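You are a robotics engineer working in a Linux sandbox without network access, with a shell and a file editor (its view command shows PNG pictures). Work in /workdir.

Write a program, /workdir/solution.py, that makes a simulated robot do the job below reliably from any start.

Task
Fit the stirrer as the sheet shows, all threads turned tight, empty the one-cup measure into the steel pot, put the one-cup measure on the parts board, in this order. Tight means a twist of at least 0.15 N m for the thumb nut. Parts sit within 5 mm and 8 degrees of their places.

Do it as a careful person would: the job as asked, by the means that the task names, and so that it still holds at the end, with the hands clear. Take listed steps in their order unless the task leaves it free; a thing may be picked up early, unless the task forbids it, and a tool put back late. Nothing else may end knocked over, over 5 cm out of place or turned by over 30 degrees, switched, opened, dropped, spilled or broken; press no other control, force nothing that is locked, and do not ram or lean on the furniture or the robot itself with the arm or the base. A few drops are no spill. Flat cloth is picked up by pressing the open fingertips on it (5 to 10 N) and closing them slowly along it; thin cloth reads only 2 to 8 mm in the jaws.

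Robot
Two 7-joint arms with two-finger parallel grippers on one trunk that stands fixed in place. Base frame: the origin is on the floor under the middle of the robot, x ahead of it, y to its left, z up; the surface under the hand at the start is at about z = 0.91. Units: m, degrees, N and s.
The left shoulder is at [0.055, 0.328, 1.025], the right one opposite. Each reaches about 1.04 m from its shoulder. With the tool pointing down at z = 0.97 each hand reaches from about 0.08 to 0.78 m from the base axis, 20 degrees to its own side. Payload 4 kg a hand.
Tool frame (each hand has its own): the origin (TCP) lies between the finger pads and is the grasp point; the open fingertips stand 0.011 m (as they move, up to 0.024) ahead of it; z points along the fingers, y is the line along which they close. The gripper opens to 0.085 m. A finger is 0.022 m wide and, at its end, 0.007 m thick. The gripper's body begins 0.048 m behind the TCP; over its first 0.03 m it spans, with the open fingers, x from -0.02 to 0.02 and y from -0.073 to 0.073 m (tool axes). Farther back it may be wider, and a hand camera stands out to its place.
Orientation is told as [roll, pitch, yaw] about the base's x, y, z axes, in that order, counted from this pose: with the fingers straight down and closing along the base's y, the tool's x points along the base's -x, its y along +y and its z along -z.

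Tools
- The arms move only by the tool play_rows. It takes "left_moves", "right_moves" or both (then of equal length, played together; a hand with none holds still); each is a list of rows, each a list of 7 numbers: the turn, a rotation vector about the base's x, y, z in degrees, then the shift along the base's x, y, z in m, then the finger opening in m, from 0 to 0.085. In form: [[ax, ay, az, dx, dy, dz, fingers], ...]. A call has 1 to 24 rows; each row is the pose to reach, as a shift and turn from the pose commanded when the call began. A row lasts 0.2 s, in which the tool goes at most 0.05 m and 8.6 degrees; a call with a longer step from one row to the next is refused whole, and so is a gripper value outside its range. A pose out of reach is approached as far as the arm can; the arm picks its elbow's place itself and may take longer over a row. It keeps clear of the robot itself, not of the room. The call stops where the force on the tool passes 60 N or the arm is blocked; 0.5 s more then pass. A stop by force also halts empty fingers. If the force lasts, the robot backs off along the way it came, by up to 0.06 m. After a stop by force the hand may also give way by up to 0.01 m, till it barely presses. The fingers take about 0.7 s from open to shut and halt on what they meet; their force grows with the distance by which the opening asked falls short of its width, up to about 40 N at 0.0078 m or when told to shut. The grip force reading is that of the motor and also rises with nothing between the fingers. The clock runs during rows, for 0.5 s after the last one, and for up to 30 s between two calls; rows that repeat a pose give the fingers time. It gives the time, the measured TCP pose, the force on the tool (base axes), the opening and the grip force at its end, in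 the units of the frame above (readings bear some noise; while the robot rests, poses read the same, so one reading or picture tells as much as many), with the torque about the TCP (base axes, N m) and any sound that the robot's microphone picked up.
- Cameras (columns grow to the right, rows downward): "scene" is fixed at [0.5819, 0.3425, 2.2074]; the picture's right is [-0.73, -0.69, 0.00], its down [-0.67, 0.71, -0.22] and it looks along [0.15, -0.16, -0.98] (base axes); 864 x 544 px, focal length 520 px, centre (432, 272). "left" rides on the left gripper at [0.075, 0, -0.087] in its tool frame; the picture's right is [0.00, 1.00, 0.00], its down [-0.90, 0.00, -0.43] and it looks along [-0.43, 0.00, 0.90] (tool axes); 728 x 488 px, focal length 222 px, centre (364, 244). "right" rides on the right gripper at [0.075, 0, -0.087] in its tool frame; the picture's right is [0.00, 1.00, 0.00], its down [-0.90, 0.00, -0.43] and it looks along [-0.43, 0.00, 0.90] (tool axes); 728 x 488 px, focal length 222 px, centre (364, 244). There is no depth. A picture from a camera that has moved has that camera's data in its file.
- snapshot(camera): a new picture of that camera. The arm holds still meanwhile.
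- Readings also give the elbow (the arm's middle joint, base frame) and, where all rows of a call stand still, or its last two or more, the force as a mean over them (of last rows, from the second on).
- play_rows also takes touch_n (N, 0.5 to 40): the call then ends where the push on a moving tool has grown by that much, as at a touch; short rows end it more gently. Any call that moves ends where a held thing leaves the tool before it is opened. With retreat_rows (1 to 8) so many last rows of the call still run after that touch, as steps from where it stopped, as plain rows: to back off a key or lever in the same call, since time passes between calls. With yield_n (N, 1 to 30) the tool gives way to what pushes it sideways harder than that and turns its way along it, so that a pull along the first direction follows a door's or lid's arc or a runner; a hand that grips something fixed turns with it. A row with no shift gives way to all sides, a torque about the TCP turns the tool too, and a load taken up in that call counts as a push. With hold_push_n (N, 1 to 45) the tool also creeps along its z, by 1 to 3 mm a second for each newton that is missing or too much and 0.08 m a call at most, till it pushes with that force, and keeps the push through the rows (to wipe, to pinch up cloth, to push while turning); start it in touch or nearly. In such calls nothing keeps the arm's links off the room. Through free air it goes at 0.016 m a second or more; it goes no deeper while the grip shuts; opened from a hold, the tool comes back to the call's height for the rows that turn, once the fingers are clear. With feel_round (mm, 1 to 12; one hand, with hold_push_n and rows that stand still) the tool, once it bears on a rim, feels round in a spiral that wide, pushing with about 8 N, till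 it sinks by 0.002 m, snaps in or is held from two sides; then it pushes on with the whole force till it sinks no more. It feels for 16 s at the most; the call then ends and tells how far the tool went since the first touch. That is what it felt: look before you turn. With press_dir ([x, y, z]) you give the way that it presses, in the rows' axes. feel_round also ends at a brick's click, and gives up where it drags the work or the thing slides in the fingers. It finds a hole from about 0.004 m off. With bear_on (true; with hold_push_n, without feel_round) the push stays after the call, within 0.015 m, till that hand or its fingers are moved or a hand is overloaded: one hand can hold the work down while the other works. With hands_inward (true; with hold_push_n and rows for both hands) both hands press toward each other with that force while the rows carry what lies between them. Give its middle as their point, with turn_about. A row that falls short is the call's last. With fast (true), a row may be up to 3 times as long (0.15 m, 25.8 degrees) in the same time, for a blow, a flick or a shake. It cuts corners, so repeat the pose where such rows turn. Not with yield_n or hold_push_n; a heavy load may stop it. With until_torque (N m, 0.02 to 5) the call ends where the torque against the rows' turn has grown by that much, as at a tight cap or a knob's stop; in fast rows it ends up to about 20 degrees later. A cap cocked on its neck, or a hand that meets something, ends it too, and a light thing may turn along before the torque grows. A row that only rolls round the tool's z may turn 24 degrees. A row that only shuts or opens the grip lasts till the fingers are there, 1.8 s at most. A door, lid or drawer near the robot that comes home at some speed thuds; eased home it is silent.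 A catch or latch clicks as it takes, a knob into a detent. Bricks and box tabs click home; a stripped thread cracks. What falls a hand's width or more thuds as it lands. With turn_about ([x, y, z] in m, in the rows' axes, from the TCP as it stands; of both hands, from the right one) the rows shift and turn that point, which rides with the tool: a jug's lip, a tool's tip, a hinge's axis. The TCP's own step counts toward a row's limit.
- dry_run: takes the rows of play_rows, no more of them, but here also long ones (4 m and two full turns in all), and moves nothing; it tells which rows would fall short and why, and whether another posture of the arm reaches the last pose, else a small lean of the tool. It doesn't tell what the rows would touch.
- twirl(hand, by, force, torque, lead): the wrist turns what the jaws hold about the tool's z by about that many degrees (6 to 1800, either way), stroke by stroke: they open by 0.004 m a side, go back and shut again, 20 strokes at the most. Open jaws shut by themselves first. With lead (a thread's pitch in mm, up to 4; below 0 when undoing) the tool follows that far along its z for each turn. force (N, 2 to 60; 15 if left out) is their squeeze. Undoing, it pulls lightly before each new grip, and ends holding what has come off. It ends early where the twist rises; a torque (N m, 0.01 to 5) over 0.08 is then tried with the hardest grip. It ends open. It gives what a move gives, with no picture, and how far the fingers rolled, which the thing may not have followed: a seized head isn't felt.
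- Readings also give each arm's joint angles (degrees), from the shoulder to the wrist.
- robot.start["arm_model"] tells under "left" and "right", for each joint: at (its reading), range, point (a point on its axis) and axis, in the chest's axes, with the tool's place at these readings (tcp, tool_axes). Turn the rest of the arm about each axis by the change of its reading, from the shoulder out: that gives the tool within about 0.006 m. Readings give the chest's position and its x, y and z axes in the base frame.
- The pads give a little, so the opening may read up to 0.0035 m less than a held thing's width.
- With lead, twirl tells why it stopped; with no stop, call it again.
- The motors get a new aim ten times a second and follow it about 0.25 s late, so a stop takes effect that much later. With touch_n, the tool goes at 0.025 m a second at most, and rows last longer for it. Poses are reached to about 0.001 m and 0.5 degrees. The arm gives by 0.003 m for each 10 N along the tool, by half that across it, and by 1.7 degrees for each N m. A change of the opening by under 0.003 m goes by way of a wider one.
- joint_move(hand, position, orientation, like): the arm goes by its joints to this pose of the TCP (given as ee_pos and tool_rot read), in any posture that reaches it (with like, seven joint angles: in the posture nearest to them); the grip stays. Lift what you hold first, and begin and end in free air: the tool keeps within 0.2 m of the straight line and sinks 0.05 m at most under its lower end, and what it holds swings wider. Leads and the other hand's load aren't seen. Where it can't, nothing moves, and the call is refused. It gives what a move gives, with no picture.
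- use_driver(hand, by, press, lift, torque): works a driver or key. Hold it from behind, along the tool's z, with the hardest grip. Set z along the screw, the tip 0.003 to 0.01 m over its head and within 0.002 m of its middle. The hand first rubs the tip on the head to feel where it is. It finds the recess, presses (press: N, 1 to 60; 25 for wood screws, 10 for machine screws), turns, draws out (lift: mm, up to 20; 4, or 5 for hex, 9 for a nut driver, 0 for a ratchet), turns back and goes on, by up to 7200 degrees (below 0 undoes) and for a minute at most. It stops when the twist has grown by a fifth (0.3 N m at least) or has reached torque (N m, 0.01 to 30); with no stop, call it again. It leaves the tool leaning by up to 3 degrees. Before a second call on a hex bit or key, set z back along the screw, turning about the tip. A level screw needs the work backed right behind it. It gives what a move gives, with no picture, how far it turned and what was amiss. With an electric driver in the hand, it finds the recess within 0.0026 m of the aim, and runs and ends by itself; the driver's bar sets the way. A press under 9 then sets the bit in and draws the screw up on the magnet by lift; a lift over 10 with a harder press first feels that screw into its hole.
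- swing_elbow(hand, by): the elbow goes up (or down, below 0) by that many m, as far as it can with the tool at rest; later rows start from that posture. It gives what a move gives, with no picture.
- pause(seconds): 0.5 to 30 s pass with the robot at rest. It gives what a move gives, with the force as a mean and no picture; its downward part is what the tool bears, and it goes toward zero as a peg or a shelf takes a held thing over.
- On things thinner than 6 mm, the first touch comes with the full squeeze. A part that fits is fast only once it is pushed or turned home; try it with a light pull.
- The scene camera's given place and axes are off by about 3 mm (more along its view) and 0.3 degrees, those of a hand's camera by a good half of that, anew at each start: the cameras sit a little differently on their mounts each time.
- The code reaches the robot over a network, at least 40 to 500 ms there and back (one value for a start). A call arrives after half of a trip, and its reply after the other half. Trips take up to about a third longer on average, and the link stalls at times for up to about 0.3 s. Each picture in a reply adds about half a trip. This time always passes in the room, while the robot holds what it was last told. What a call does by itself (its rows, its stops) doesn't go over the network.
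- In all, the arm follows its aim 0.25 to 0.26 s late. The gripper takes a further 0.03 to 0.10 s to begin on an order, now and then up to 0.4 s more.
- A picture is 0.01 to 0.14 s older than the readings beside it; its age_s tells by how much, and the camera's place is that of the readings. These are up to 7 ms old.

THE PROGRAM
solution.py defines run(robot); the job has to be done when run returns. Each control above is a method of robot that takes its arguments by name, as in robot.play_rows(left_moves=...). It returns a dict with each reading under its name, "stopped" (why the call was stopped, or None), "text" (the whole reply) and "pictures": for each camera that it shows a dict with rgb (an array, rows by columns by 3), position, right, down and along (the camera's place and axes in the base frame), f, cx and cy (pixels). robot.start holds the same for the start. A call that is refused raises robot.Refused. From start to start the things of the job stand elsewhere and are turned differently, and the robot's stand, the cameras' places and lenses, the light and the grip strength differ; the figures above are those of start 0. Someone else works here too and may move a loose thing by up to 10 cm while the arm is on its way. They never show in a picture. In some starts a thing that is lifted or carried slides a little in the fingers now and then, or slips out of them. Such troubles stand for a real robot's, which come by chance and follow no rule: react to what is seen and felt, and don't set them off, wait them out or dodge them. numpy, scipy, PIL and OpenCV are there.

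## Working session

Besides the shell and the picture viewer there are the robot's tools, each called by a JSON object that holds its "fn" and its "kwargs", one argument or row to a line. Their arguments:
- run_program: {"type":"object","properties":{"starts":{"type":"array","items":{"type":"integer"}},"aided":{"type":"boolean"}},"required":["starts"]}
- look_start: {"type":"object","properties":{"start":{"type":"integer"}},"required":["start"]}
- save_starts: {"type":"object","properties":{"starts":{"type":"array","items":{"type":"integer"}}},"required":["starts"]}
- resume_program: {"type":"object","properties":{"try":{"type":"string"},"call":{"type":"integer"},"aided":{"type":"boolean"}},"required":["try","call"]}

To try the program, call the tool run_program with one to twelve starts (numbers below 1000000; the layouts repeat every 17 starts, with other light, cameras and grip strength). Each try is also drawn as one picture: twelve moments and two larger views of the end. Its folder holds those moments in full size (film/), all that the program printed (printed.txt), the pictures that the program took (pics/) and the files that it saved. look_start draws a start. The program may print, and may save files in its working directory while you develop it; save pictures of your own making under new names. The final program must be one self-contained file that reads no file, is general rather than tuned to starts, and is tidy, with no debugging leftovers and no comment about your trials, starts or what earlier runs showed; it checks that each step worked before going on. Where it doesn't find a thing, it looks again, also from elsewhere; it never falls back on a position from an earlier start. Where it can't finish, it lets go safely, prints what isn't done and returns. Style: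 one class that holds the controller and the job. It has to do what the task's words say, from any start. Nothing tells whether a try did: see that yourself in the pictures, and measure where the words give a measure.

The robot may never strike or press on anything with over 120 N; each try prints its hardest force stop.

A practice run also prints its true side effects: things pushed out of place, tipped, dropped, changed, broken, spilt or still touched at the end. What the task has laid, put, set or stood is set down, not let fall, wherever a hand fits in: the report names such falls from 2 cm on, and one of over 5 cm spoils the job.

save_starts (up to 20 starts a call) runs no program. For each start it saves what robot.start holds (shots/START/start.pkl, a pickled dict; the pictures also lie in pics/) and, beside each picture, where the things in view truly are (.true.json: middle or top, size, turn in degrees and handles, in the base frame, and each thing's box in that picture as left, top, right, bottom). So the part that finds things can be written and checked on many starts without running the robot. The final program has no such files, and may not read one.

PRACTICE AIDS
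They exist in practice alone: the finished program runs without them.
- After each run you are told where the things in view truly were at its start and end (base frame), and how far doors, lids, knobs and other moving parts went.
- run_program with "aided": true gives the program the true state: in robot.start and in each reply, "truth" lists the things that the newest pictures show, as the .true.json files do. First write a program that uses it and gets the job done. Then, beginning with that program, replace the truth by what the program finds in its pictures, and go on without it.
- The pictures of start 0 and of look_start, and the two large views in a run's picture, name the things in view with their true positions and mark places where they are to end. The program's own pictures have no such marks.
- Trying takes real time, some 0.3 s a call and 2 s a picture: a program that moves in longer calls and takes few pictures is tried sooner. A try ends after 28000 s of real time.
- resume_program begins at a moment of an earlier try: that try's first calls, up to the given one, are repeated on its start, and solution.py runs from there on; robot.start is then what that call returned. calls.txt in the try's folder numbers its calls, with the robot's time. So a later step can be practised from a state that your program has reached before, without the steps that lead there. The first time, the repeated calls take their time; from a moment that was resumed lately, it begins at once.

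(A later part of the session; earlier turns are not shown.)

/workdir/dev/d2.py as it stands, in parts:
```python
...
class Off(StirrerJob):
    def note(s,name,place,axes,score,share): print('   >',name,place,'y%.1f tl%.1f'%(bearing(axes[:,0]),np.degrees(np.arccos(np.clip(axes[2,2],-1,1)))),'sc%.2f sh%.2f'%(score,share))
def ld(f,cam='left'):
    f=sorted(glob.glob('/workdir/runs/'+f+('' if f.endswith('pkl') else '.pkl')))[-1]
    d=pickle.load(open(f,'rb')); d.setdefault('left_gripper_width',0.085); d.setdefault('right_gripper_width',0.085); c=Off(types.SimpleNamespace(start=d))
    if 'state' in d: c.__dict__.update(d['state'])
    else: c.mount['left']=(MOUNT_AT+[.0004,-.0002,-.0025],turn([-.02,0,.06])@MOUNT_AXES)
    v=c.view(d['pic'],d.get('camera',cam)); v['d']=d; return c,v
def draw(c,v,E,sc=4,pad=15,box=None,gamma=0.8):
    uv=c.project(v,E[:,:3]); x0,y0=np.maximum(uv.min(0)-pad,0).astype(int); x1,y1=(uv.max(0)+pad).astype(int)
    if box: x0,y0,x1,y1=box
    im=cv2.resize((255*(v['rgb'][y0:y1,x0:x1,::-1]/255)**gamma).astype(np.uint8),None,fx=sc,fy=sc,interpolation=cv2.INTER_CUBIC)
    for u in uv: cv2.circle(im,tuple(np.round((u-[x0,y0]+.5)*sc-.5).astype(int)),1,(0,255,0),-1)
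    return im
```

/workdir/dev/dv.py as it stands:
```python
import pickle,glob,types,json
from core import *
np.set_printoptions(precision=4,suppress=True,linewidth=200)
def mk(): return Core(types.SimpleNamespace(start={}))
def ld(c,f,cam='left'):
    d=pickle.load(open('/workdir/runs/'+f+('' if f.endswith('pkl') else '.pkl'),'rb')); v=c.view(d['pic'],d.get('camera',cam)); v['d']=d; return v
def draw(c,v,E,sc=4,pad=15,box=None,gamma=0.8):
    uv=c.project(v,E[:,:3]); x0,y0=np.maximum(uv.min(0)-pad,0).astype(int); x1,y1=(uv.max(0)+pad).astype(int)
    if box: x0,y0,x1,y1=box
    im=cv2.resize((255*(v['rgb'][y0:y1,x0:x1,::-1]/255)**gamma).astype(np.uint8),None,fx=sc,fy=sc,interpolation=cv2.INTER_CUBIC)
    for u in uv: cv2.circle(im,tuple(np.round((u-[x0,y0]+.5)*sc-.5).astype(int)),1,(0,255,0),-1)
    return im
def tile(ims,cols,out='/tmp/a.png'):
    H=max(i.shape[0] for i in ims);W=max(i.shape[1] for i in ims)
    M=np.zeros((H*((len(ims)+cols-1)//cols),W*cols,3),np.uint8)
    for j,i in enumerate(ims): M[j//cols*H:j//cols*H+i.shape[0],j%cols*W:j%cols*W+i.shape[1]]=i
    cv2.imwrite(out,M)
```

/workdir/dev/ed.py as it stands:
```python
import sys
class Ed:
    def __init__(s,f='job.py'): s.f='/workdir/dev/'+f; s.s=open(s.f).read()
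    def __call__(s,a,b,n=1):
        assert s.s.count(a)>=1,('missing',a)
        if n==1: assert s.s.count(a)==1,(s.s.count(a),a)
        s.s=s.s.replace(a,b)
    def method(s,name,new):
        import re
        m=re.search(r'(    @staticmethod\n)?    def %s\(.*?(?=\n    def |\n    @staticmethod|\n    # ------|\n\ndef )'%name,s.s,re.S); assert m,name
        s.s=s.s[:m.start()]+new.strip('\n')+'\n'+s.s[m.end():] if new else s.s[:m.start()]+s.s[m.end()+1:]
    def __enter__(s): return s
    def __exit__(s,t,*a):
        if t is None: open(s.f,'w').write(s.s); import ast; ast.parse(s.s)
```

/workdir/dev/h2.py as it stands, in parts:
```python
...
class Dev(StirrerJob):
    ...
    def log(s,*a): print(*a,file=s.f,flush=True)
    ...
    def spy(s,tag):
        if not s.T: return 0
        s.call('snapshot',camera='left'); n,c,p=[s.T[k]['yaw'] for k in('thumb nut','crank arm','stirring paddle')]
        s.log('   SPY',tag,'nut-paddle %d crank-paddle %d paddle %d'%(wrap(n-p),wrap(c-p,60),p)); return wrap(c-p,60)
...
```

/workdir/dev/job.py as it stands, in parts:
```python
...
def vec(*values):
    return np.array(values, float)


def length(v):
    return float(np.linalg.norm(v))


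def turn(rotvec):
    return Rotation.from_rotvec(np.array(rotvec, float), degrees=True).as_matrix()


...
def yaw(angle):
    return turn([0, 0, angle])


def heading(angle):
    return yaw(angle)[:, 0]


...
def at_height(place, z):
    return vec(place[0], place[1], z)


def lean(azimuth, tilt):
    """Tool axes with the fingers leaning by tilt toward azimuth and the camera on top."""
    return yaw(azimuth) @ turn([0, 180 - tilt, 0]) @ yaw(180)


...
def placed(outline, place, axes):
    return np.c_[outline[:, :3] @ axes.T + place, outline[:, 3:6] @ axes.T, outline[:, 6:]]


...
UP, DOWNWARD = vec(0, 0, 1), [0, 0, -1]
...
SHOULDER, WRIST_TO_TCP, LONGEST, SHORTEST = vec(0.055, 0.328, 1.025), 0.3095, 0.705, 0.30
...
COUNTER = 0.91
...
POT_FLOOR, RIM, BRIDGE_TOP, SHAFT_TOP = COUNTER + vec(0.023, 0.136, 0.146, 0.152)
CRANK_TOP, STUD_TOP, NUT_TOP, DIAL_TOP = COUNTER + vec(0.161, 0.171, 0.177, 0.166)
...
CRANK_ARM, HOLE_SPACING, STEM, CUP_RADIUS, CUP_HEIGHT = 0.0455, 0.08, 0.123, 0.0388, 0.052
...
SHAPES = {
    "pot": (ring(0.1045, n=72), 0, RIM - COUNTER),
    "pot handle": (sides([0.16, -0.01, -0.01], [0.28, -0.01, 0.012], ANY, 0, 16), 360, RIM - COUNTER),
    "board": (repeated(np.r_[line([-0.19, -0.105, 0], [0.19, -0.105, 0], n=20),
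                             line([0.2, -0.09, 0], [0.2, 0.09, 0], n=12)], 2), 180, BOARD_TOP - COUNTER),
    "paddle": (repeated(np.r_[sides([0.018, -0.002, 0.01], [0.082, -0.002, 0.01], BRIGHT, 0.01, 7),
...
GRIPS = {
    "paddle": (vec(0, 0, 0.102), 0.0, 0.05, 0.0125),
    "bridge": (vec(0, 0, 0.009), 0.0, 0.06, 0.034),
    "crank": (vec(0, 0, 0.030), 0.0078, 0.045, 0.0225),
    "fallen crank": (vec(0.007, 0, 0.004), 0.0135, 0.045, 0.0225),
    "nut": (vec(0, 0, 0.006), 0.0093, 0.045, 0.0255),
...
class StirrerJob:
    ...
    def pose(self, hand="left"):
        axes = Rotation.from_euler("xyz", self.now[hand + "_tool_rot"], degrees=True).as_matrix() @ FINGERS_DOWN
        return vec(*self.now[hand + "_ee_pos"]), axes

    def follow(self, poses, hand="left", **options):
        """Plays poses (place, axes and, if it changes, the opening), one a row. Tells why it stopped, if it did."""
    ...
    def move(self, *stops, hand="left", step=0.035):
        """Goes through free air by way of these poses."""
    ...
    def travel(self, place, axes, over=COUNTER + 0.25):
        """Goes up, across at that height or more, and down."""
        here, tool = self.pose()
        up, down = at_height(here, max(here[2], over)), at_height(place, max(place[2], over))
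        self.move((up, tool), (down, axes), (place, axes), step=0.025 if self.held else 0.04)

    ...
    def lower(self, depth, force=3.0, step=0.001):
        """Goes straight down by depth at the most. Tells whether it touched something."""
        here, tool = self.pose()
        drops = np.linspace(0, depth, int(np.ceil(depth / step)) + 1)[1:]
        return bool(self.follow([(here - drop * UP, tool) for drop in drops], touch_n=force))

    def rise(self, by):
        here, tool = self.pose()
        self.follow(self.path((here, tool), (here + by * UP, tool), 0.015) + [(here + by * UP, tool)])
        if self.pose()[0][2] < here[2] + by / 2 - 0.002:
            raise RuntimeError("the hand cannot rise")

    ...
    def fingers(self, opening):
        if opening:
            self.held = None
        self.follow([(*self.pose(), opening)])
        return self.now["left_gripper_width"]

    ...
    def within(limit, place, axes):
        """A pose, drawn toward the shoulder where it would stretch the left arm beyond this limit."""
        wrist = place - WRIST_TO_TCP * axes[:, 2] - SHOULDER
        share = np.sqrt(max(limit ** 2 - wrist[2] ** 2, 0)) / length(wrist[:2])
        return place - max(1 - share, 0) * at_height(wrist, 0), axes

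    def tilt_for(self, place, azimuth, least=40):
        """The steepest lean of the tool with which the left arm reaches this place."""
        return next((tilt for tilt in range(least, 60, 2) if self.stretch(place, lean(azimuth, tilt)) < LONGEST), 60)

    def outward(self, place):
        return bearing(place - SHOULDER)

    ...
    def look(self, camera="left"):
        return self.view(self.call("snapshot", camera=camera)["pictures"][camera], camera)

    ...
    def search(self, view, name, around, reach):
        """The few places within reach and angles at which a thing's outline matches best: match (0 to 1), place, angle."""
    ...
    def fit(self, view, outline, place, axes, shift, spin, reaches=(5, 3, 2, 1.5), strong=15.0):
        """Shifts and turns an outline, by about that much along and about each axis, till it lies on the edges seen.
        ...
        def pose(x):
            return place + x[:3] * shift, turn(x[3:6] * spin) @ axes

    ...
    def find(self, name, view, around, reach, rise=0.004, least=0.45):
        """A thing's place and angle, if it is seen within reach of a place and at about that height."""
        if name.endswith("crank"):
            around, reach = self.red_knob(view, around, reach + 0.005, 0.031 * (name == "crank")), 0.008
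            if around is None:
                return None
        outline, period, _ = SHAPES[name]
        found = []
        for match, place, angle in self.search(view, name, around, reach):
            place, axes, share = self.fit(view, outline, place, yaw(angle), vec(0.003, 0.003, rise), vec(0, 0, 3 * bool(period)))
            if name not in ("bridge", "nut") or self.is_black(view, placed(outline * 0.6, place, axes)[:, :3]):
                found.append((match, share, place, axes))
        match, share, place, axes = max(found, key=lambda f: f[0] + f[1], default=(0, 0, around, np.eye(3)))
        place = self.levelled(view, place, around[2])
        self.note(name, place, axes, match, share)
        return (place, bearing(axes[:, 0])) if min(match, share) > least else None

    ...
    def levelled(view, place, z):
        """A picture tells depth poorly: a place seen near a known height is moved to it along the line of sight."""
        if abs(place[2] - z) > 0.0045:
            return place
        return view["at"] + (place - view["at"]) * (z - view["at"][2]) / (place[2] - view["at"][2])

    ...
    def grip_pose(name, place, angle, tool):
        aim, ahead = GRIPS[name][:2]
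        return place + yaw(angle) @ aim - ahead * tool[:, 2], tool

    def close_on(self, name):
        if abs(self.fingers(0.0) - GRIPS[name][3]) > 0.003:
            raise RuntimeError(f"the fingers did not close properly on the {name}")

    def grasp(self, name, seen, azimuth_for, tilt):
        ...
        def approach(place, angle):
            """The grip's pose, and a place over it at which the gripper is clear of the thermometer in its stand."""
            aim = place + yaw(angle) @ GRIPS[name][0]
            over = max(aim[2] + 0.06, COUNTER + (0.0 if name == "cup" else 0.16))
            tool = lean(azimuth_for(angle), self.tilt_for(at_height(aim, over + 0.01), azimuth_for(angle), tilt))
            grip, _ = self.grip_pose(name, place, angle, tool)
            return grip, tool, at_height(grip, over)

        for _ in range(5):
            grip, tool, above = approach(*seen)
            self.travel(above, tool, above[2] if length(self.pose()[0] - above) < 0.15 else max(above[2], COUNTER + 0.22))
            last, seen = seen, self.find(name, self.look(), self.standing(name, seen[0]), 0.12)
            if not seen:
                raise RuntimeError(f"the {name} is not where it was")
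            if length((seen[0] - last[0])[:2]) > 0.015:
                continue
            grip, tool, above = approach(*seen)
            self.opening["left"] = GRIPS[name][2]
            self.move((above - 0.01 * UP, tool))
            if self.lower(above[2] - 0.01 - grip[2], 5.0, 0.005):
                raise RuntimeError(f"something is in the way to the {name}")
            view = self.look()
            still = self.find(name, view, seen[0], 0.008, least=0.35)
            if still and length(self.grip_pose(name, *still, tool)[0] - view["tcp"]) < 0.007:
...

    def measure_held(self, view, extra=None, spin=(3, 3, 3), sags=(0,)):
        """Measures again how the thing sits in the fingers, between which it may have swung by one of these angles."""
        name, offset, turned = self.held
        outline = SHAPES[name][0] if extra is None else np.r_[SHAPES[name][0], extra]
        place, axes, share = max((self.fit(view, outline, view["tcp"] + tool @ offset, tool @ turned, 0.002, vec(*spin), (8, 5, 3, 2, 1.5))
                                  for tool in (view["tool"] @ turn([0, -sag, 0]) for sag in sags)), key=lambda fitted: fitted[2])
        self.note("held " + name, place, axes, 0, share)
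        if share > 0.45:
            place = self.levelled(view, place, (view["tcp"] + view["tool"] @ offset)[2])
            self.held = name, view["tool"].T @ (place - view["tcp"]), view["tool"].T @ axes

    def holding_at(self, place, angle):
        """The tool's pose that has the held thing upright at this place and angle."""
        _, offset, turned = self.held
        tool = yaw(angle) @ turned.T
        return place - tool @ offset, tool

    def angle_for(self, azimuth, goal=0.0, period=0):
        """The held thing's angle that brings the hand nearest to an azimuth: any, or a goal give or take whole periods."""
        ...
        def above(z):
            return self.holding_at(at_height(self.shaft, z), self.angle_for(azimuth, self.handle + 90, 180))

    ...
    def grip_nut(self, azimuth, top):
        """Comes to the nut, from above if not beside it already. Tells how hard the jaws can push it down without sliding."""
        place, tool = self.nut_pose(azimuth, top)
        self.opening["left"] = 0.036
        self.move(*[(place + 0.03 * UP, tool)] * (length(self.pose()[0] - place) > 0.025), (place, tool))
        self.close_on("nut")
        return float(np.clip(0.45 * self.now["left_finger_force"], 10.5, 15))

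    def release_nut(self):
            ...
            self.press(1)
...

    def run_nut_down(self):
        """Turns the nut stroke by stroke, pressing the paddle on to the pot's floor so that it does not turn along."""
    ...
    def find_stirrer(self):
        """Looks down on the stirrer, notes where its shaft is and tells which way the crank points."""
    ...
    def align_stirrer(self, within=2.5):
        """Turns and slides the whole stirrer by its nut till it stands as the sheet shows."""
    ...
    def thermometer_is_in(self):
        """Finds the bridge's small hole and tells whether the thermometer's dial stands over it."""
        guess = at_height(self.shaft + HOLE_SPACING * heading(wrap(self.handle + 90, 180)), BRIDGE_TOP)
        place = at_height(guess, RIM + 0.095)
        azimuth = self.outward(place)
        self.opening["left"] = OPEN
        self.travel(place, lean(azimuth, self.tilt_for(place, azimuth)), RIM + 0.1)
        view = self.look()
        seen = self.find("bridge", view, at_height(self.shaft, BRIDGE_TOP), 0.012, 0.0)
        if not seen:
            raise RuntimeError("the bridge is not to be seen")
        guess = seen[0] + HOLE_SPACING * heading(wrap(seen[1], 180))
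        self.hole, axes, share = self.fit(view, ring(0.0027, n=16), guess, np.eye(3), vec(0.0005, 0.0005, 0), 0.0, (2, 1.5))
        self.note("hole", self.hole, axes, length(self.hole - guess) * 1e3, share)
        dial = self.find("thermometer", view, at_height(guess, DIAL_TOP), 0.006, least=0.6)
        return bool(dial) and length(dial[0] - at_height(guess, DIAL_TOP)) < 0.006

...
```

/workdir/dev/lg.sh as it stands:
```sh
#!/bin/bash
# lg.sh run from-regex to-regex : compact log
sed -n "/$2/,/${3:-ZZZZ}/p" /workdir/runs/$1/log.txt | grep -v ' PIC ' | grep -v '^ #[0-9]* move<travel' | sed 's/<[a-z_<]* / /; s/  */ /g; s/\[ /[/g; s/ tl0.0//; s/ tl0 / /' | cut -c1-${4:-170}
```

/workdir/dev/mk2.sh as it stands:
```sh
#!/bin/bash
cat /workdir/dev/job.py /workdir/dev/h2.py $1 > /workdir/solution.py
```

```bash
cd /workdir/dev; for r in 119 122 127; do ./lg.sh 036_start$r 'test drop' '== start_nut' 170 | grep -v 'settle\|shaft\|hex' | head -34; echo; done; ./lg.sh 036_start123 '== fit_bridge' '== fit_crank' 170 | head -22
```

```text
!! fit_crank RuntimeError('test drop')
 truth:
 #66 fingers t147 [0.4533 -0.1683 1.0005] az-40.2 tl8.1 F [-0.3, 0.6, -0.2] T 0.01 w 0.0602
 #67 rise t148 [0.4532 -0.1668 1.0041] az-40.2 tl8.0 F [0.1, -0.1, 0.2] T 0.01 w 0.0602 left hand out of reach, approached as far as the arm can: row 2 (row 2: joint 6 at
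== fit_crank from call 67
 #68 move t152 [0.7688 0.15 1.1021] az-13.9 tl40.1 F [-0.4, -0.1, 0.4] T 0.02 w 0.0853
 > crank [0.4527 -0.178 0.926 ] y-96.3 sc0.77 sh0.81 TRUE [0.4516 -0.1776] y-96 z0.918-0.962
 > crank [0.4524 -0.178 0.926 ] y-96.2 sc0.88 sh0.88 TRUE [0.4516 -0.1776] y-96 z0.918-0.962
 #74 move t161 [0.4464 -0.1776 1.0604] az-6.5 tl57.9 F [-0.4, 0.6, -0.3] T -0.02 w 0.0451
 #75 lower t166 [0.4458 -0.1779 0.9607] az-5.9 tl57.9 F [0.5, 0.4, 0.5] T -0.03 w 0.0451
 > crank [0.4523 -0.1779 0.926 ] y-97.3 sc0.58 sh0.60 TRUE [0.4516 -0.1776] y-96 z0.918-0.962
 #77 move t167 [0.4462 -0.1775 0.9602] az-6.4 tl58.4 F [0.0, -0.1, -0.4] T -0.06 w 0.0451
 #78 fingers t168 [0.446 -0.1776 0.96 ] az-6.4 tl58.4 F [0.3, 0.7, -0.4] T -0.01 w 0.0235
 #79 rise t170 [0.4463 -0.1772 0.9898] az-6.4 tl58.3 F [0.3, 0.0, -0.2] T 0.02 w 0.0235
 > held crank [0.7959 0.1109 1.1207] y-54.9 tl0.8 sc0.00 sh0.75 TRUE [0.797 0.1124] y-55 z1.109-1.153
 > pot [0.7693 0.1502 1.046 ] y0.0 sc0.00 sh0.50 TRUE [0.7696 0.1509] y-64 z0.928-1.072
 #83 move t179 [0.7934 0.111 1.1266] az32.6 tl57.3 F [-0.5, 1.0, 1.2] T 0.02 w 0.0235
 #85 lower t186 [0.7932 0.11 1.1045] az32.5 tl57.3 F [0.1, -1.4, 1.5] T -0.01 w 0.0235
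 #86 lower t188 [0.7931 0.11 1.1044] az32.5 tl57.3 F [0.2, 1.0, 1.5] T 0.01 w 0.0235 stopped in row 2 TOUCH
 #87 fingers t189 [0.793 0.11 1.1044] az32.5 tl57.3 F [0.0, 0.8, 0.6] T 0.03 w 0.0444
 #88 rise t191 [0.7933 0.1105 1.1392] az32.5 tl57.3 F [0.2, 0.5, -0.3] T -0.02 w 0.0444
 truth:
== start_nut from call 88

!! fit_crank RuntimeError('test drop')
 truth:
 #66 fingers t158 [0.4621 -0.1859 1.0005] az-40.4 tl4.3 F [0.1, -0.2, 0.6] T -0.02 w 0.06
 #67 rise t160 [0.4611 -0.1853 1.0054] az-40.4 tl4.3 F [-0.1, -0.5, -0.3] T -0.04 w 0.06 left hand out of reach, approached as far as the arm can: row 2 (row 2: joint 4, 
== fit_crank from call 67
 #68 move t164 [0.7705 0.1513 1.1009] az-13.7 tl40.1 F [-0.3, 1.2, -0.6] T -0.05 w 0.0852
 > crank [0.4355 -0.1773 0.926 ] y-123.8 sc0.77 sh0.93 TRUE [0.4343 -0.1758] y-124 z0.918-0.962
 > crank [0.4351 -0.1765 0.926 ] y-124.2 sc0.89 sh1.00 TRUE [0.4343 -0.1758] y-124 z0.918-0.962
 #74 move t174 [0.4299 -0.1725 1.0595] az-34.3 tl55.9 F [-0.1, -0.1, -0.7] T -0.07 w 0.0452
 #75 lower t178 [0.4296 -0.173 0.9609] az-34.4 tl55.9 F [-0.7, 0.3, 0.1] T -0.03 w 0.0452
 > crank [0.4349 -0.1764 0.926 ] y-124.8 sc0.61 sh0.68 TRUE [0.4343 -0.1758] y-124 z0.918-0.962
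 #77 move t180 [0.4294 -0.172 0.96 ] az-34.3 tl55.9 F [-0.8, 0.0, -0.2] T -0.01 w 0.0452
 #78 fingers t182 [0.4297 -0.1719 0.9599] az-34.3 tl56.2 F [-0.3, 0.5, -0.5] T 0.01 w 0.0233
 #79 rise t184 [0.4294 -0.1723 0.9899] az-34.3 tl56.2 F [0.1, -0.1, -0.2] T 0.04 w 0.0233
 > held crank [0.7936 0.1108 1.1201] y-55.5 tl2.2 sc0.00 sh0.83 TRUE [0.7937 0.1122] y-56 z1.108-1.152
 > pot [0.7702 0.1495 1.046 ] y0.0 sc0.00 sh0.64 TRUE [0.7696 0.1509] y-64 z0.928-1.072
 #83 move t193 [0.7906 0.1078 1.1272] az32.4 tl54.9 F [-0.8, 0.2, -0.3] T 0.02 w 0.0233
 #84 lower t198 [0.7919 0.107 1.1038] az32.4 tl55.0 F [0.6, -0.6, 0.7] T 0.02 w 0.0233
 #85 lower t200 [0.7919 0.1066 1.103 ] az32.4 tl55.2 F [0.0, 0.0, 3.3] T 0.01 w 0.0233
 #86 fingers t201 [0.7918 0.1065 1.1028] az32.3 tl55.2 F [0.1, 0.1, 0.0] T -0.01 w 0.0453
 #87 rise t203 [0.791 0.1063 1.1361] az32.4 tl55.2 F [0.9, -0.4, -0.7] T -0.03 w 0.0453
 truth:
== start_nut from call 87

!! fit_crank RuntimeError('test drop')
 truth:
 #69 fingers t148 [0.3996 -0.2697 0.9986] az-39.9 tl2.2 F [0.5, -0.3, -0.1] T -0.01 w 0.0597
 #70 rise t149 [0.3993 -0.2687 1.0054] az-39.9 tl2.5 F [0.1, 0.4, 0.3] T -0.03 w 0.0597 left hand out of reach, approached as far as the arm can: row 2 (row 2: joint 4 at
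== fit_crank from call 70
 #71 move t153 [0.717 0.0993 1.102 ] az-19.4 tl39.7 F [-0.4, 0.3, 0.4] T -0.01 w 0.085
 > crank [0.3839 -0.2482 0.926 ] y-134.1 sc0.77 sh0.84 TRUE [0.3832 -0.2473] y-134 z0.918-0.962
 > crank [0.3833 -0.2473 0.926 ] y-134.2 sc0.86 sh1.00 TRUE [0.3832 -0.2473] y-134 z0.918-0.962
 #77 move t163 [0.383 -0.2448 1.0595] az-82.4 tl19.7 F [0.2, 0.1, 1.1] T -0.02 w 0.0453
 #78 lower t167 [0.3828 -0.2443 0.9633] az-82.4 tl19.7 F [0.9, -0.7, -0.3] T 0.01 w 0.0453
 > crank [0.3835 -0.2465 0.926 ] y-134.4 sc0.57 sh0.73 TRUE [0.3832 -0.2473] y-134 z0.918-0.962
 #80 move t169 [0.3827 -0.2444 0.9636] az-82.4 tl20.3 F [-0.1, 0.1, -0.2] T 0.0 w 0.0453
 #81 fingers t170 [0.3826 -0.2444 0.9637] az-82.4 tl20.3 F [0.0, 0.2, 0.0] T 0.02 w 0.0235
 #83 lower t178 [0.4514 -0.1441 0.9636] az-38.3 tl20.2 F [-0.2, 0.6, 0.9] T 0.01 w 0.0235 stopped in row 24 TOUCH
 #84 fingers t180 [0.4514 -0.1441 0.9636] az-38.3 tl20.2 F [0.7, -0.2, 0.2] T -0.01 w 0.0448
 #85 rise t182 [0.4515 -0.1447 1.0135] az-38.3 tl20.2 F [-0.2, -0.2, 0.3] T -0.05 w 0.0448
 > crank [0.4528 -0.1463 0.926 ] y-91.0 sc0.79 sh1.00 TRUE [0.4536 -0.1457] y-91 z0.918-0.962
 #88 move t186 [0.4466 -0.1461 1.0601] az-0.8 tl45.9 F [1.0, -0.1, 0.7] T -0.01 w 0.0448
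 #89 lower t191 [0.4459 -0.1463 0.9617] az-0.8 tl45.9 F [-0.2, 1.0, -0.1] T 0.01 w 0.0448
 > crank [0.4528 -0.146 0.926 ] y-90.4 sc0.62 sh0.85 TRUE [0.4536 -0.1457] y-91 z0.918-0.962
 #91 move t192 [0.4483 -0.1458 0.9614] az-0.8 tl45.9 F [-0.6, 0.3, 0.2] T -0.02 w 0.0448
 #92 fingers t193 [0.4483 -0.1455 0.9615] az-1.2 tl46.0 F [0.1, 0.8, -0.1] T 0.01 w 0.0235
 #93 rise t195 [0.4481 -0.1459 0.9915] az-1.2 tl46.0 F [0.9, 0.1, -1.1] T -0.01 w 0.0235
 > held crank [0.7392 0.0585 1.1183] y-62.9 tl0.8 sc0.00 sh0.92 TRUE [0.7403 0.0588] y-63 z1.108-1.152
 > pot [0.7195 0.0993 1.046 ] y0.0 sc0.00 sh0.74 TRUE [0.7196 0.1009] y-64 z0.928-1.072
 #97 move t203 [0.7354 0.0571 1.129 ] az26.2 tl45.5 F [-0.1, 0.6, -0.1] T 0.02 w 0.0235
 #101 lower t213 [0.7358 0.0564 1.1061] az26.2 tl45.3 F [-0.6, 0.7, -0.4] T -0.03 w 0.0235
 #102 lower t214 [0.7358 0.0563 1.1059] az26.1 tl45.1 F [0.1, -0.1, 1.0] T -0.03 w 0.0235 stopped in row 2 TOUCH
 #103 fingers t215 [0.7358 0.0563 1.1058] az26.2 tl45.1 F [0.0, 0.6, -0.8] T 0.01 w 0.0447
 #104 rise t217 [0.7356 0.0563 1.1407] az26.2 tl45.1 F [0.3, -0.3, -0.5] T -0.04 w 0.0447
 truth:
== start_nut from call 104

== fit_bridge from call 30
 #31 move t73 [0.6692 0.1989 1.101 ] az-11.5 tl39.8 F [0.6, 0.4, 0.4] T -0.02 w 0.0854
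 > shaft [0.6699 0.1986 1.062 ] y0.0 sc0.78 sh0.88 TRUE [0.67 0.199] y-63 z0.933-1.081
 > bridge [0.4945 -0.179 0.944 ] y93.7 sc0.78 sh0.98 TRUE [0.494 -0.179] y-87 z0.924-0.944
 > bridge [0.494 -0.1789 0.944 ] y93.6 sc0.71 sh0.98 TRUE [0.494 -0.179] y-87 z0.924-0.944
 #37 move t88 [0.4933 -0.178 1.0596] az-86.3 tl39.9 F [0.2, -0.4, 0.2] T 0.01 w 0.0601
 #38 lower t93 [0.4937 -0.1777 0.9522] az-86.3 tl39.9 F [-0.2, 0.0, 0.8] T 0.06 w 0.0601
 > bridge [0.4938 -0.1792 0.944 ] y93.7 sc0.58 sh0.97 TRUE [0.494 -0.179] y-87 z0.924-0.944
 #40 move t94 [0.4944 -0.1789 0.9541] az-86.3 tl39.9 F [-0.2, 0.3, -0.3] T 0.01 w 0.0601
 #41 fingers t96 [0.4943 -0.1789 0.954 ] az-86.3 tl39.9 F [-1.2, -0.3, -0.8] T -0.02 w 0.0343
 #42 rise t98 [0.4929 -0.1784 0.9841] az-86.3 tl40.0 F [0.3, -0.2, 0.7] T 0.0 w 0.0001 stopped in row 6 the held thing left the tool; the commanded pose is now the measur
!! fit_bridge RuntimeError('the bridge left the fingers')
 truth:
 #43 fingers t100 [0.4929 -0.1784 0.9841] az-86.3 tl40.0 F [0.2, -1.1, -0.1] T -0.02 w 0.0365
 #44 rise t102 [0.4924 -0.178 1.0246] az-86.3 tl40.0 F [-0.1, 0.3, 0.6] T -0.01 w 0.0365
== fit_bridge from call 44
 #45 move t106 [0.6691 0.199 1.1021] az-11.7 tl39.9 F [0.1, 0.4, -0.5] T 0.02 w 0.0847
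 > shaft [0.67 0.1986 1.062 ] y0.0 sc0.79 sh0.90 TRUE [0.67 0.199] y-63 z0.933-1.081
 > bridge [0.4934 -0.1796 0.944 ] y93.8 sc0.80 sh1.00 TRUE [0.493 -0.179] y-86 z0.924-0.944
 > bridge [0.4922 -0.1793 0.944 ] y93.7 sc0.70 sh0.98 TRUE [0.493 -0.179] y-86 z0.924-0.944
 #51 move t120 [0.4924 -0.1791 1.0593] az-86.4 tl40.1 F [0.5, 0.3, 0.0] T 0.03 w 0.06
 #52 lower t126 [0.4928 -0.1787 0.9526] az-86.4 tl40.1 F [-0.1, 0.6, 0.0] T 0.02 w 0.06
```

```bash
cd /workdir/dev; cat > t6.py <<'E'
from d2 import *
import re
ims=[]
for r in sorted(glob.glob('/workdir/runs/03[56]_*')):
    L=open(r+'/log.txt').read().split('\n')
    for i,l in enumerate(L):
        if '> held crank' in l:
            n=int(re.match(r' #(\d+) PIC',L[i-1])[1]); c,v=ld(r.split('/')[-1]+'/p%03d'%n)
            m=re.search(r'TRUE \[\s*([-\d.]+)\s+([-\d.]+)\s*\] y(-?\d+) tl(\d+) z([\d.]+)',l); T=vec(float(m[1]),float(m[2]),float(m[5])+.008)
            name,off,tur=c.held; p0=v['tcp']+v['tool']@off; A=v['tool']@tur; O=SHAPES[name][0]
            out='%s tl%.0f grasp %s'%(r[-12:],np.degrees(np.arccos(-v['tool'][2,2])),((p0-T)*1e3).round(1))
            for zs in (0.0003,0.002):
                p,a,sh=c.fit(v,O,p0,A,vec(.002,.002,zs),vec(2,2,2),(8,5,3,2,1.5))
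                hole=p-CRANK_ARM*a[:,0]-(T-CRANK_ARM*heading(int(m[3])))
                out+=' | %s hole %s sh%.2f'%(((p-T)*1e3).round(1),(hole*1e3).round(1),sh)
                if '036_start1' in r and r[-2:] in('33','19') and len(ims)<4: ims.append(draw(c,v,placed(O,p,a),5,12))
            print(out); break
H=max(i.shape[0] for i in ims);W=max(i.shape[1] for i in ims)
M=np.zeros((2*H,2*W,3),np.uint8)
for j,i in enumerate(ims): M[j//2*H:j//2*H+i.shape[0],j%2*W:j%2*W+i.shape[1]]=i
cv2.imwrite('/tmp/a.png',M)
E
python3 t6.py
```

```text
035_start117 tl60 grasp [ 0.2 -0.2  0.1] | [ 0.7 -0.4  0.1] hole [-0.8 -1.1  1.3] sh0.37 | [ 0.9  0.3 -0.8] hole [-0.5 -0.4  0.2] sh0.44
035_start118 tl50 grasp [ 0.5 -0.3 -0.2] | [-0.2 -1.2 -0.2] hole [-0.6 -1.4 -1.1] sh0.57 | [ 0.1 -1.4  3.4] hole [-0.3 -1.6  1.6] sh0.55
035_start120 tl42 grasp [-0.7  0.3  0.2] | [ 0.1 -0.6  0.3] hole [-0.4 -0.9 -1.5] sh0.75 | [-0.1 -0.4  1.2] hole [-0.9 -0.9 -0.2] sh0.76
035_start122 tl48 grasp [-2.2 -1.2  0.5] | [-2.6  0.7  0.6] hole [-3.1  0.4  2.4] sh0.70 | [-3.1 -0.9  6.1] hole [-3.3 -1.   6.1] sh0.89
035_start124 tl40 grasp [0.6 0.3 0.2] | [ 0.6 -0.5  0.1] hole [ 0.6 -0.5 -1.2] sh0.97 | [ 0.6 -0.2 -1.1] hole [ 0.6 -0.3 -2. ] sh0.97
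035_start125 tl40 grasp [-0.7 -0.8  0. ] | [-0.5 -1.1 -0.1] hole [-0.3 -1.  -1.1] sh0.71 | [-0.5 -0.9 -1.1] hole [-0.3 -0.8 -1.7] sh0.66
035_start128 tl40 grasp [-0.3 -0.2 -0.3] | [-0.4 -0.5 -0.4] hole [-0.4 -0.6 -1.5] sh0.81 | [-0.4 -0.3 -1.2] hole [-0.5 -0.4 -2.1] sh0.81
035_start129 tl40 grasp [-0.9  0.1  0. ] | [-0.7 -0.3 -0. ] hole [-0.5 -0.3 -1.6] sh0.79 | [-0.7 -0.3 -0.4] hole [-0.6 -0.2 -1.8] sh0.79
035_start130 tl40 grasp [-0.   0.3 -0.2] | [ 0.1 -0.1 -0.1] hole [ 0.1 -0.1  0.3] sh0.97 | [ 0.  -0.2  0.2] hole [ 0.1 -0.2  0.5] sh0.97
035_start131 tl40 grasp [1.1 0.5 0.5] | [ 1.1 -1.1  0.4] hole [ 1.3 -1.  -1.7] sh0.79 | [ 1.1 -1.   0.1] hole [ 1.3 -0.9 -1.9] sh0.79
035_start132 tl40 grasp [-1.8  0.1  0.1] | [-1.6  0.7  0.2] hole [-1.5  0.8  0.6] sh0.89 | [-1.6  0.6  0.6] hole [-1.4  0.7  0.9] sh0.89
036_start119 tl58 grasp [0.  0.1 0. ] | [-0.1 -0.8  0. ] hole [ 0.  -0.7 -0.2] sh0.69 | [-1.1 -1.5  3.7] hole [-1.2 -1.5  3.5] sh0.75
036_start122 tl56 grasp [ 1.  -0.8  0.2] | [ 0.4 -0.2  0.2] hole [ 0.1 -0.5 -0.3] sh0.89 | [-0.1 -1.4  4.1] hole [-0.4 -1.6  2.8] sh0.83
036_start123 tl40 grasp [0.2 0.1 1.2] | [ 0.1 -0.3  1.3] hole [ 0.1 -0.4  0.6] sh0.97 | [ 0.1 -0.5  1.9] hole [ 0.1 -0.5  1. ] sh0.97
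036_start127 tl46 grasp [-1.1 -0.5  0.2] | [-1.   0.3  0.3] hole [-1.2  0.1  0.5] sh0.88 | [-1.1 -0.3  2.3] hole [-1.2 -0.3  1.9] sh0.92
036_start131 tl40 grasp [ 0.3  1.1 -0.5] | [-0.1  1.2 -0.4] hole [-0.3  1.1  0.3] sh0.86 | [-0.   1.1 -0.3] hole [-0.3  1.   0.4] sh0.86
036_start133 tl58 grasp [-0.3 -0.3  0.7] | [ 0.1 -0.2  0.7] hole [ 0.2 -0.2 -0.1] sh0.80 | [-1.4 -1.1  5.7] hole [-1.5 -1.1  4.8] sh0.75
```

View /tmp/a.png

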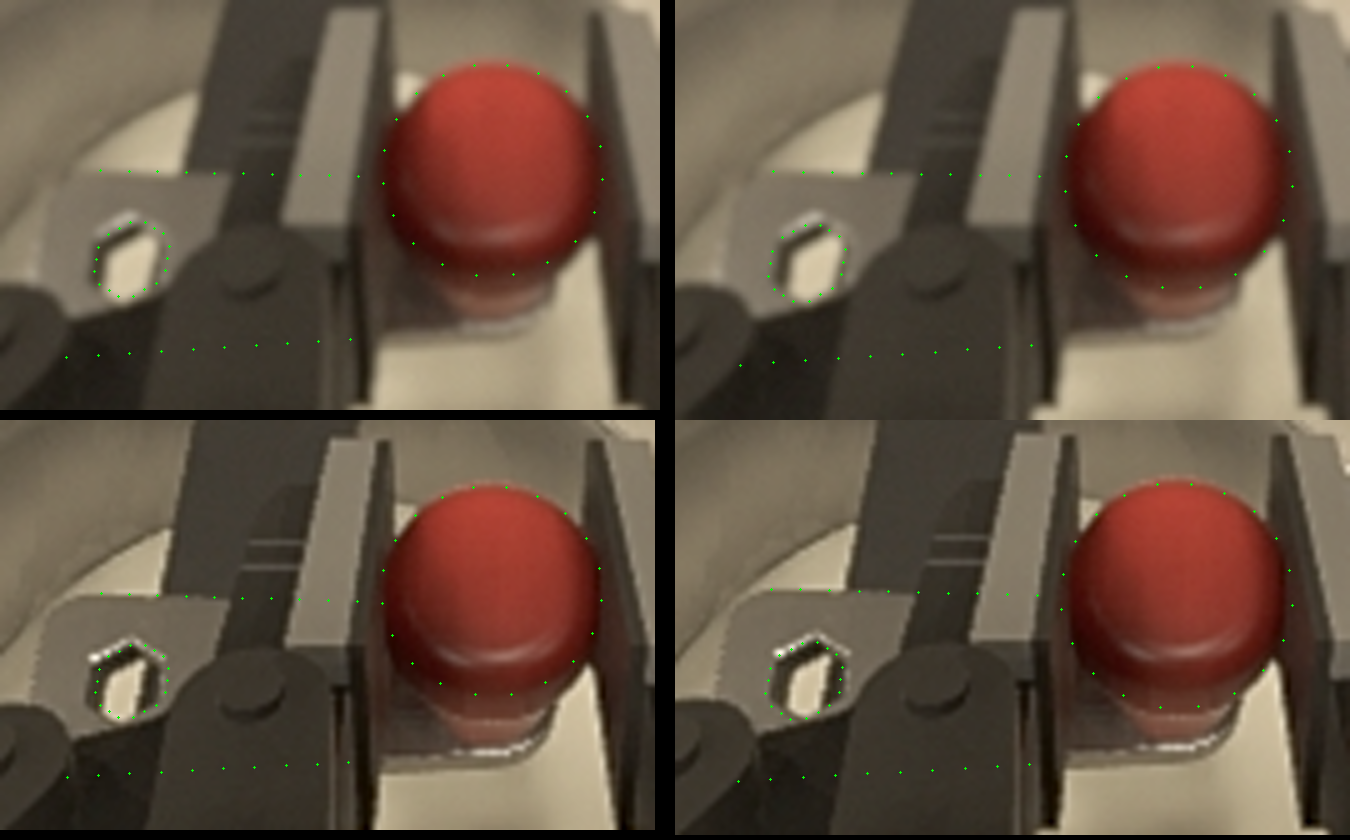

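```bash
cd /workdir/dev; cat > e3.py <<'E'
from ed import *
with Ed() as rep:
    rep.method('measure_held','''
    def measure_held(self, view, extra=None, spin=(3, 3, 3), sags=(0,)):
        """Measures again how the thing sits in the fingers, between which it may have swung by one of these angles.

        It is taken to have slid up or down only where that fits the picture clearly better."""
        name, offset, turned = self.held
        outline = SHAPES[name][0] if extra is None else np.r_[SHAPES[name][0], extra]
        fits = []
        for tool in (view["tool"] @ turn([0, -sag, 0]) for sag in sags):
            for slide, doubt in ((0.0003, 0.0), (0.003, 0.15)):
                place, axes, share = self.fit(view, outline, view["tcp"] + tool @ offset, tool @ turned,
                                              vec(0.002, 0.002, slide), vec(*spin), (8, 5, 3, 2, 1.5))
                fits.append((share - doubt, place, axes))
        share, place, axes = max(fits, key=lambda fitted: fitted[0])
        self.note("held " + name, place, axes, 0, share)
        if share > 0.45:
            self.held = name, view["tool"].T @ (place - view["tcp"]), view["tool"].T @ axes
''')
    rep('''        place = self.levelled(view, place, around[2])
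''','''        if abs(place[2] - around[2]) < 0.0045:
            place = view["at"] + (place - view["at"]) * (around[2] - view["at"][2]) / (place[2] - view["at"][2])
''')
    rep.method('levelled','')
    rep('''            """The grip's pose, and a place over it at which the gripper is clear of the thermometer in its stand."""
            aim = place + yaw(angle) @ GRIPS[name][0]
            over = max(aim[2] + 0.06, COUNTER + (0.0 if name == "cup" else 0.16))
            tool = lean(azimuth_for(angle), self.tilt_for(at_height(aim, over + 0.01), azimuth_for(angle), tilt))
            grip, _ = self.grip_pose(name, place, angle, tool)
            return grip, tool, at_height(grip, over)
''','''            """The way down to the grip, from a height at which the gripper is clear of the thermometer in its stand."""
            tool = lean(azimuth_for(angle), self.tilt_for(place + GRIPS[name][0] + 0.05 * UP, azimuth_for(angle), tilt))
            grip, _ = self.grip_pose(name, place, angle, tool)
            drop = max(0.06, 0.0 if name == "cup" else COUNTER + 0.16 - grip[2])
            return [self.within(LONGEST + 0.01, grip + z * UP, tool) for z in np.linspace(drop, 0, int(drop / 0.005) + 2)]
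''')
    rep('''            grip, tool, above = approach(*seen)
            self.travel(above,''','''            above, tool = approach(*seen)[0]
            self.travel(above,''')
    rep('''            grip, tool, above = approach(*seen)
            self.opening["left"] = GRIPS[name][2]
            self.move((above - 0.01 * UP, tool))
            if self.lower(above[2] - 0.01 - grip[2], 5.0, 0.005):
                raise RuntimeError(f"something is in the way to the {name}")
            view = self.look()
''','''            way = approach(*seen)[2:]
            self.opening["left"] = GRIPS[name][2]
            self.move(way[0])
            if self.follow(way[1:], touch_n=5.0):
                raise RuntimeError(f"something is in the way to the {name}")
            view, tool = self.look(), way[0][1]
''')
    rep('at_height(self.shaft, BRIDGE_TOP), 0.012, 0.0)','at_height(self.shaft, BRIDGE_TOP), 0.012, 0.0, 0.3)')
    rep('0.006, least=0.6)\n        return bool(dial) and length(dial[0] - at_height(guess, DIAL_TOP)) < 0.006',
        '0.006, 0.002, 0.6)\n        return bool(dial) and length(dial[0] - at_height(guess, DIAL_TOP)) < 0.006')
E
python3 e3.py; cat > t7.py <<'E'
from d2 import *
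import re
for r in sorted(glob.glob('/workdir/runs/036_*')):
    L=open(r+'/log.txt').read().split('\n')
    for i,l in enumerate(L):
        if '> board' in l and i>100:
            n=int(re.match(r' #(\d+) PIC',L[i-2])[1]); c,v=ld(r.split('/')[-1]+'/p%03d'%n)
            b=pickle.load(open(glob.glob(r+'/state_put_cup*')[0],'rb'))['board']
            print(r[-12:],n,[round(c.fit(v,SHAPES['board'][0],b[0]+d,yaw(b[1]),vec(.003,.003,0),vec(0,0,1),(3,2,1.5))[2],2) for d in (vec(0,0,0),vec(.02,0,0),vec(0,.03,0),vec(0,.08,0),vec(-.04,.03,0),vec(.05,-.05,0))])
            break
E
python3 t7.py
cat > x3.py <<'E'

def nudge(s,by):
    a=s.find_stirrer(); knob=at_height(s.shaft+CRANK_ARM*heading(a),CRANK_TOP)
    place,tool=s.grip_pose('crank',knob,a,lean(a+80,s.tilt_for(knob+0.06*UP,a+90)))
    s.opening['left']=0.036
    s.move((place+0.04*UP,tool),(place,tool)); s.close_on('crank')
    P=s.turned(by,2.5); s.follow(P+P[-1:]); s.fingers(0.036); s.rise(0.04); s.spy('nudged')
def loosen(s,by):
    s.find_stirrer(); push=s.grip_nut(s.outward(s.shaft)-by/2,NUT_TOP+0.003)
    P=s.turned(by,4.0); s.follow([s.pose()]*6+P+P[-1:],hold_push_n=push,press_dir=DOWNWARD); s.release_nut(); s.rise(0.05); s.spy('loosened')
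def steps(s,n,by):
    s.find_stirrer()
    for k in range(n):
        push=s.grip_nut(s.outward(s.shaft)+by/2,NUT_TOP+0.003)
        P=s.turned(-by,2.5); st=s.follow([s.pose()]*6+P+P[-1:],until_torque=0.3,hold_push_n=push,press_dir=DOWNWARD); s.release_nut(); s.rise(0.03); s.spy('step %s'%bool(st))
        if st: break
def tighten_nut(s):
    s.align_stirrer(20); s.run_nut_down(); s.rise(0.05)
    for by in (30,60):
        loosen(s,by); nudge(s,20); steps(s,8,14)
    raise KeyError('end of experiment')
Dev.tighten_nut=tighten_nut
E
./mk2.sh x3.py
```

```text
036_start119 289 [np.float64(0.62), np.float64(0.19), np.float64(0.56), np.float64(0.5), np.float64(0.1), np.float64(0.18)]
036_start122 303 [np.float64(0.54), np.float64(0.12), np.float64(0.36), np.float64(0.36), np.float64(0.28), np.float64(0.13)]
036_start123 287 [np.float64(0.72), np.float64(0.21), np.float64(0.54), np.float64(0.48), np.float64(0.26), np.float64(0.12)]
036_start127 308 [np.float64(0.58), np.float64(0.21), np.float64(0.45), np.float64(0.26), np.float64(0.46), np.float64(0.17)]
```

{"fn": "run_program", "kwargs": {
  "starts": [123,133],
  "aided": true
}}

```text
start 123: the program ran to its end; ended at 579 s after 345 calls; force stops 0; side effects: none; picture: runs/037_start123/film.png
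truly, at the start (base frame, m): stirring paddle middle [0.412, 0.014, 0.992], turned -42.0 degrees; stirrer bridge middle [0.494, -0.179, 0.934], turned -87.0 degrees; crank arm middle [0.369, -0.128, 0.94], turned -79.0 degrees; milk thermometer middle [0.401, -0.279, 0.98], turned -87.0 degrees; thumb nut middle [0.391, -0.208, 0.926], turned -87.0 degrees; one-cup measure middle [0.396, 0.307, 0.936], turned 159.0 degrees; steel pot middle [0.711, 0.116, 1.0], turned -64.0 degrees; parts board top [0.42, -0.111, 0.918], turned -87.0 degrees; kitchen scale tare button middle [0.574, 0.43, 0.929], slid to -0.0 (shut 0.0, open 0.002); parts board middle [0.42, -0.111, 0.939], turned -87.0 degrees; glass measuring jug middle [0.657, -0.273, 0.968], turned -78.0 degrees; short wooden spoon middle [0.66, 0.362, 0.918], turned 0.0 degrees; kitchen scale middle [0.66, 0.485, 0.919], turned -90.0 degrees; black pot trivet middle [0.67, 0.2, 0.919], turned -90.0 degrees; top left drawer unit drawer middle [0.522, 0.272, 0.779], slid to 0.0 (shut 0.0, open 0.475); milk bottle cap middle [0.749, -0.148, 1.158], turned -90.0 degrees
truly, at the end (base frame, m): stirring paddle middle [0.664, 0.203, 1.007], turned -50.0 degrees; stirrer bridge middle [0.666, 0.202, 1.046], turned 26.0 degrees; crank arm middle [0.682, 0.181, 1.08], turned -50.0 degrees; milk thermometer middle [0.401, -0.279, 0.98], turned -87.0 degrees; thumb nut middle [0.387, -0.202, 0.926], turned -85.0 degrees; one-cup measure middle [0.396, 0.307, 0.936], turned 159.0 degrees; steel pot middle [0.711, 0.116, 1.0], turned -64.0 degrees; parts board top [0.42, -0.111, 0.918], turned -86.0 degrees; parts board middle [0.42, -0.111, 0.939], turned -86.0 degrees; glass measuring jug middle [0.657, -0.273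, 0.968], turned -78.0 degrees; orange bottle cap middle [0.693, -0.677, 1.085], turned 178.0 degrees; orange bottle cap middle [0.74, -0.616, 1.085], turned -128.0 degrees; small milk bottle middle [0.693, -0.677, 1.0], turned 178.0 degrees; glass milk bottle middle [0.749, -0.148, 1.036], turned -90.0 degrees; small milk bottle middle [0.74, -0.616, 1.0], turned -128.0 degrees; lid middle [0.653, -0.935, 1.141], turned -152.0 degrees
truly, parts that move: kitchen scale tare button slides from 0 (shut) to 2 (open) mm: -0 at the start, -0 to -0 on the way, -0 at the end; top left drawer unit drawer slides from 0 (shut) to 475 (open) mm: 0 at the start, 0 to 0 on the way, 0 at the end; dial turns from 0 (shut) to 355 (open) degrees: 0 at the start, 0 to 0 on the way, 0 at the end
Trouble: the nut does not go into its place.
Trouble: the nut does not go into its place.
Trouble: the nut does not go into its place.
Trouble: the nut does not go into its place.
Not done: start the thumb nut; tighten the nut; centre the stirrer; put the thermometer in; empty the measure into the pot; put the measure on the parts board.

start 133: the program ran to its end; ended at 809 s after 372 calls; force stops 0; side effects: none; picture: runs/037_start133/film.png
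truly, at the start (base frame, m): stirring paddle middle [0.511, -0.099, 0.992], turned -46.0 degrees; stirrer bridge middle [0.576, -0.298, 0.934], turned -91.0 degrees; crank arm middle [0.455, -0.236, 0.94], turned -83.0 degrees; milk thermometer middle [0.475, -0.39, 0.98], turned -91.0 degrees; thumb nut middle [0.47, -0.318, 0.926], turned -91.0 degrees; one-cup measure middle [0.53, 0.211, 0.936], turned -120.0 degrees; steel pot middle [0.811, 0.016, 1.0], turned -64.0 degrees; parts board top [0.508, -0.224, 0.918], turned -91.0 degrees; parts board middle [0.508, -0.224, 0.939], turned -91.0 degrees; kitchen scale tare button middle [0.674, 0.33, 0.929], slid to -0.0 (shut 0.0, open 0.002); cooker oven dial middle [0.39, 0.58, 0.833], turned to 0.0 degrees (shut 0.0, open 260.0); glass measuring jug middle [0.757, -0.373, 0.968], turned -78.0 degrees; kitchen scale middle [0.76, 0.385, 0.919], turned -90.0 degrees
truly, at the end (base frame, m): stirrer bridge middle [0.77, 0.101, 1.046], turned 27.0 degrees; crank arm middle [0.788, 0.088, 1.085], turned -37.0 degrees; milk thermometer middle [0.475, -0.39, 0.98], turned -91.0 degrees; thumb nut middle [0.769, 0.102, 1.079], turned 36.0 degrees; one-cup measure middle [0.53, 0.211, 0.936], turned -120.0 degrees; steel pot middle [0.812, 0.015, 1.0], turned -64.0 degrees; parts board top [0.508, -0.224, 0.918], turned -91.0 degrees; open sugar bag middle [0.955, -0.03, 0.979], turned -82.0 degrees; short whisk middle [0.87, -0.122, 0.937], turned 2.0 degrees; short wooden spoon middle [0.76, 0.262, 0.918], turned 0.0 degrees; dial middle [0.945, 0.3, 0.958], turned to 0.0 degrees (shut 0.0, open 355.0); milk bottle cap middle [0.849, -0.248, 1.158], turned -90.0 degrees; kitchen timer middle [0.945, 0.3,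 0.927], turned -90.0 degrees; purple dye cap middle [1.102, 0.057, 0.979], turned -80.0 degrees; pink dye cap middle [1.11, 0.104, 0.979], turned -80.0 degrees; black dye cap middle [1.102, 0.151, 0.979], turned -80.0 degrees
truly, parts that move: kitchen scale tare button slides from 0 (shut) to 2 (open) mm: -0 at the start, -0 to -0 on the way, -0 at the end; cooker oven dial turns from 0 (shut) to 260 (open) degrees: 0 at the start, 0 to 0 on the way, 0 at the end; top left drawer unit drawer slides from 0 (shut) to 475 (open) mm: 0 at the start, 0 to 0 on the way, 0 at the end; dial turns from 0 (shut) to 355 (open) degrees: 0 at the start, 0 to 0 on the way, 0 at the end
Trouble: the hand cannot rise.
Trouble: the hand cannot rise.
Trouble: the hand cannot rise.
Trouble: the hand cannot rise.
Not done: tighten the nut; centre the stirrer; put the thermometer in; empty the measure into the pot; put the measure on the parts board.
```

```bash
cd /workdir/dev; grep -h 'SPY\|!!' ../runs/037_start1*/log.txt
```

```text
!! start_nut RuntimeError('the nut does not go into its place')
!! start_nut RuntimeError('the nut does not go into its place')
!! start_nut RuntimeError('the nut does not go into its place')
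!! start_nut RuntimeError('the nut does not go into its place')
   SPY before run down nut-paddle -12 crank-paddle 1 paddle -62
   SPY seated nut-paddle 54 crank-paddle -10 paddle -64
   SPY loosened nut-paddle 83 crank-paddle -10 paddle -64
   SPY nudged nut-paddle 82 crank-paddle -4 paddle -51
   SPY step False nut-paddle 69 crank-paddle -4 paddle -51
   SPY step False nut-paddle 56 crank-paddle -3 paddle -52
   SPY step False nut-paddle 44 crank-paddle -4 paddle -52
   SPY step False nut-paddle 44 crank-paddle -3 paddle -53
   SPY step False nut-paddle 43 crank-paddle -4 paddle -53
   SPY step False nut-paddle 43 crank-paddle -4 paddle -53
   SPY step False nut-paddle 42 crank-paddle -4 paddle -54
   SPY step True nut-paddle 40 crank-paddle -4 paddle -53
   SPY loosened nut-paddle 98 crank-paddle -4 paddle -51
   SPY before run down nut-paddle 72 crank-paddle 6 paddle -69
   SPY seated nut-paddle 53 crank-paddle 5 paddle -64
   SPY loosened nut-paddle 82 crank-paddle 5 paddle -64
   SPY before run down nut-paddle 70 crank-paddle 5 paddle -57
   SPY seated nut-paddle 56 crank-paddle 5 paddle -55
   SPY loosened nut-paddle 86 crank-paddle 5 paddle -55
   SPY before run down nut-paddle 78 crank-paddle 7 paddle -63
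   SPY seated nut-paddle 54 crank-paddle 7 paddle -60
   SPY loosened nut-paddle 84 crank-paddle 7 paddle -60
```

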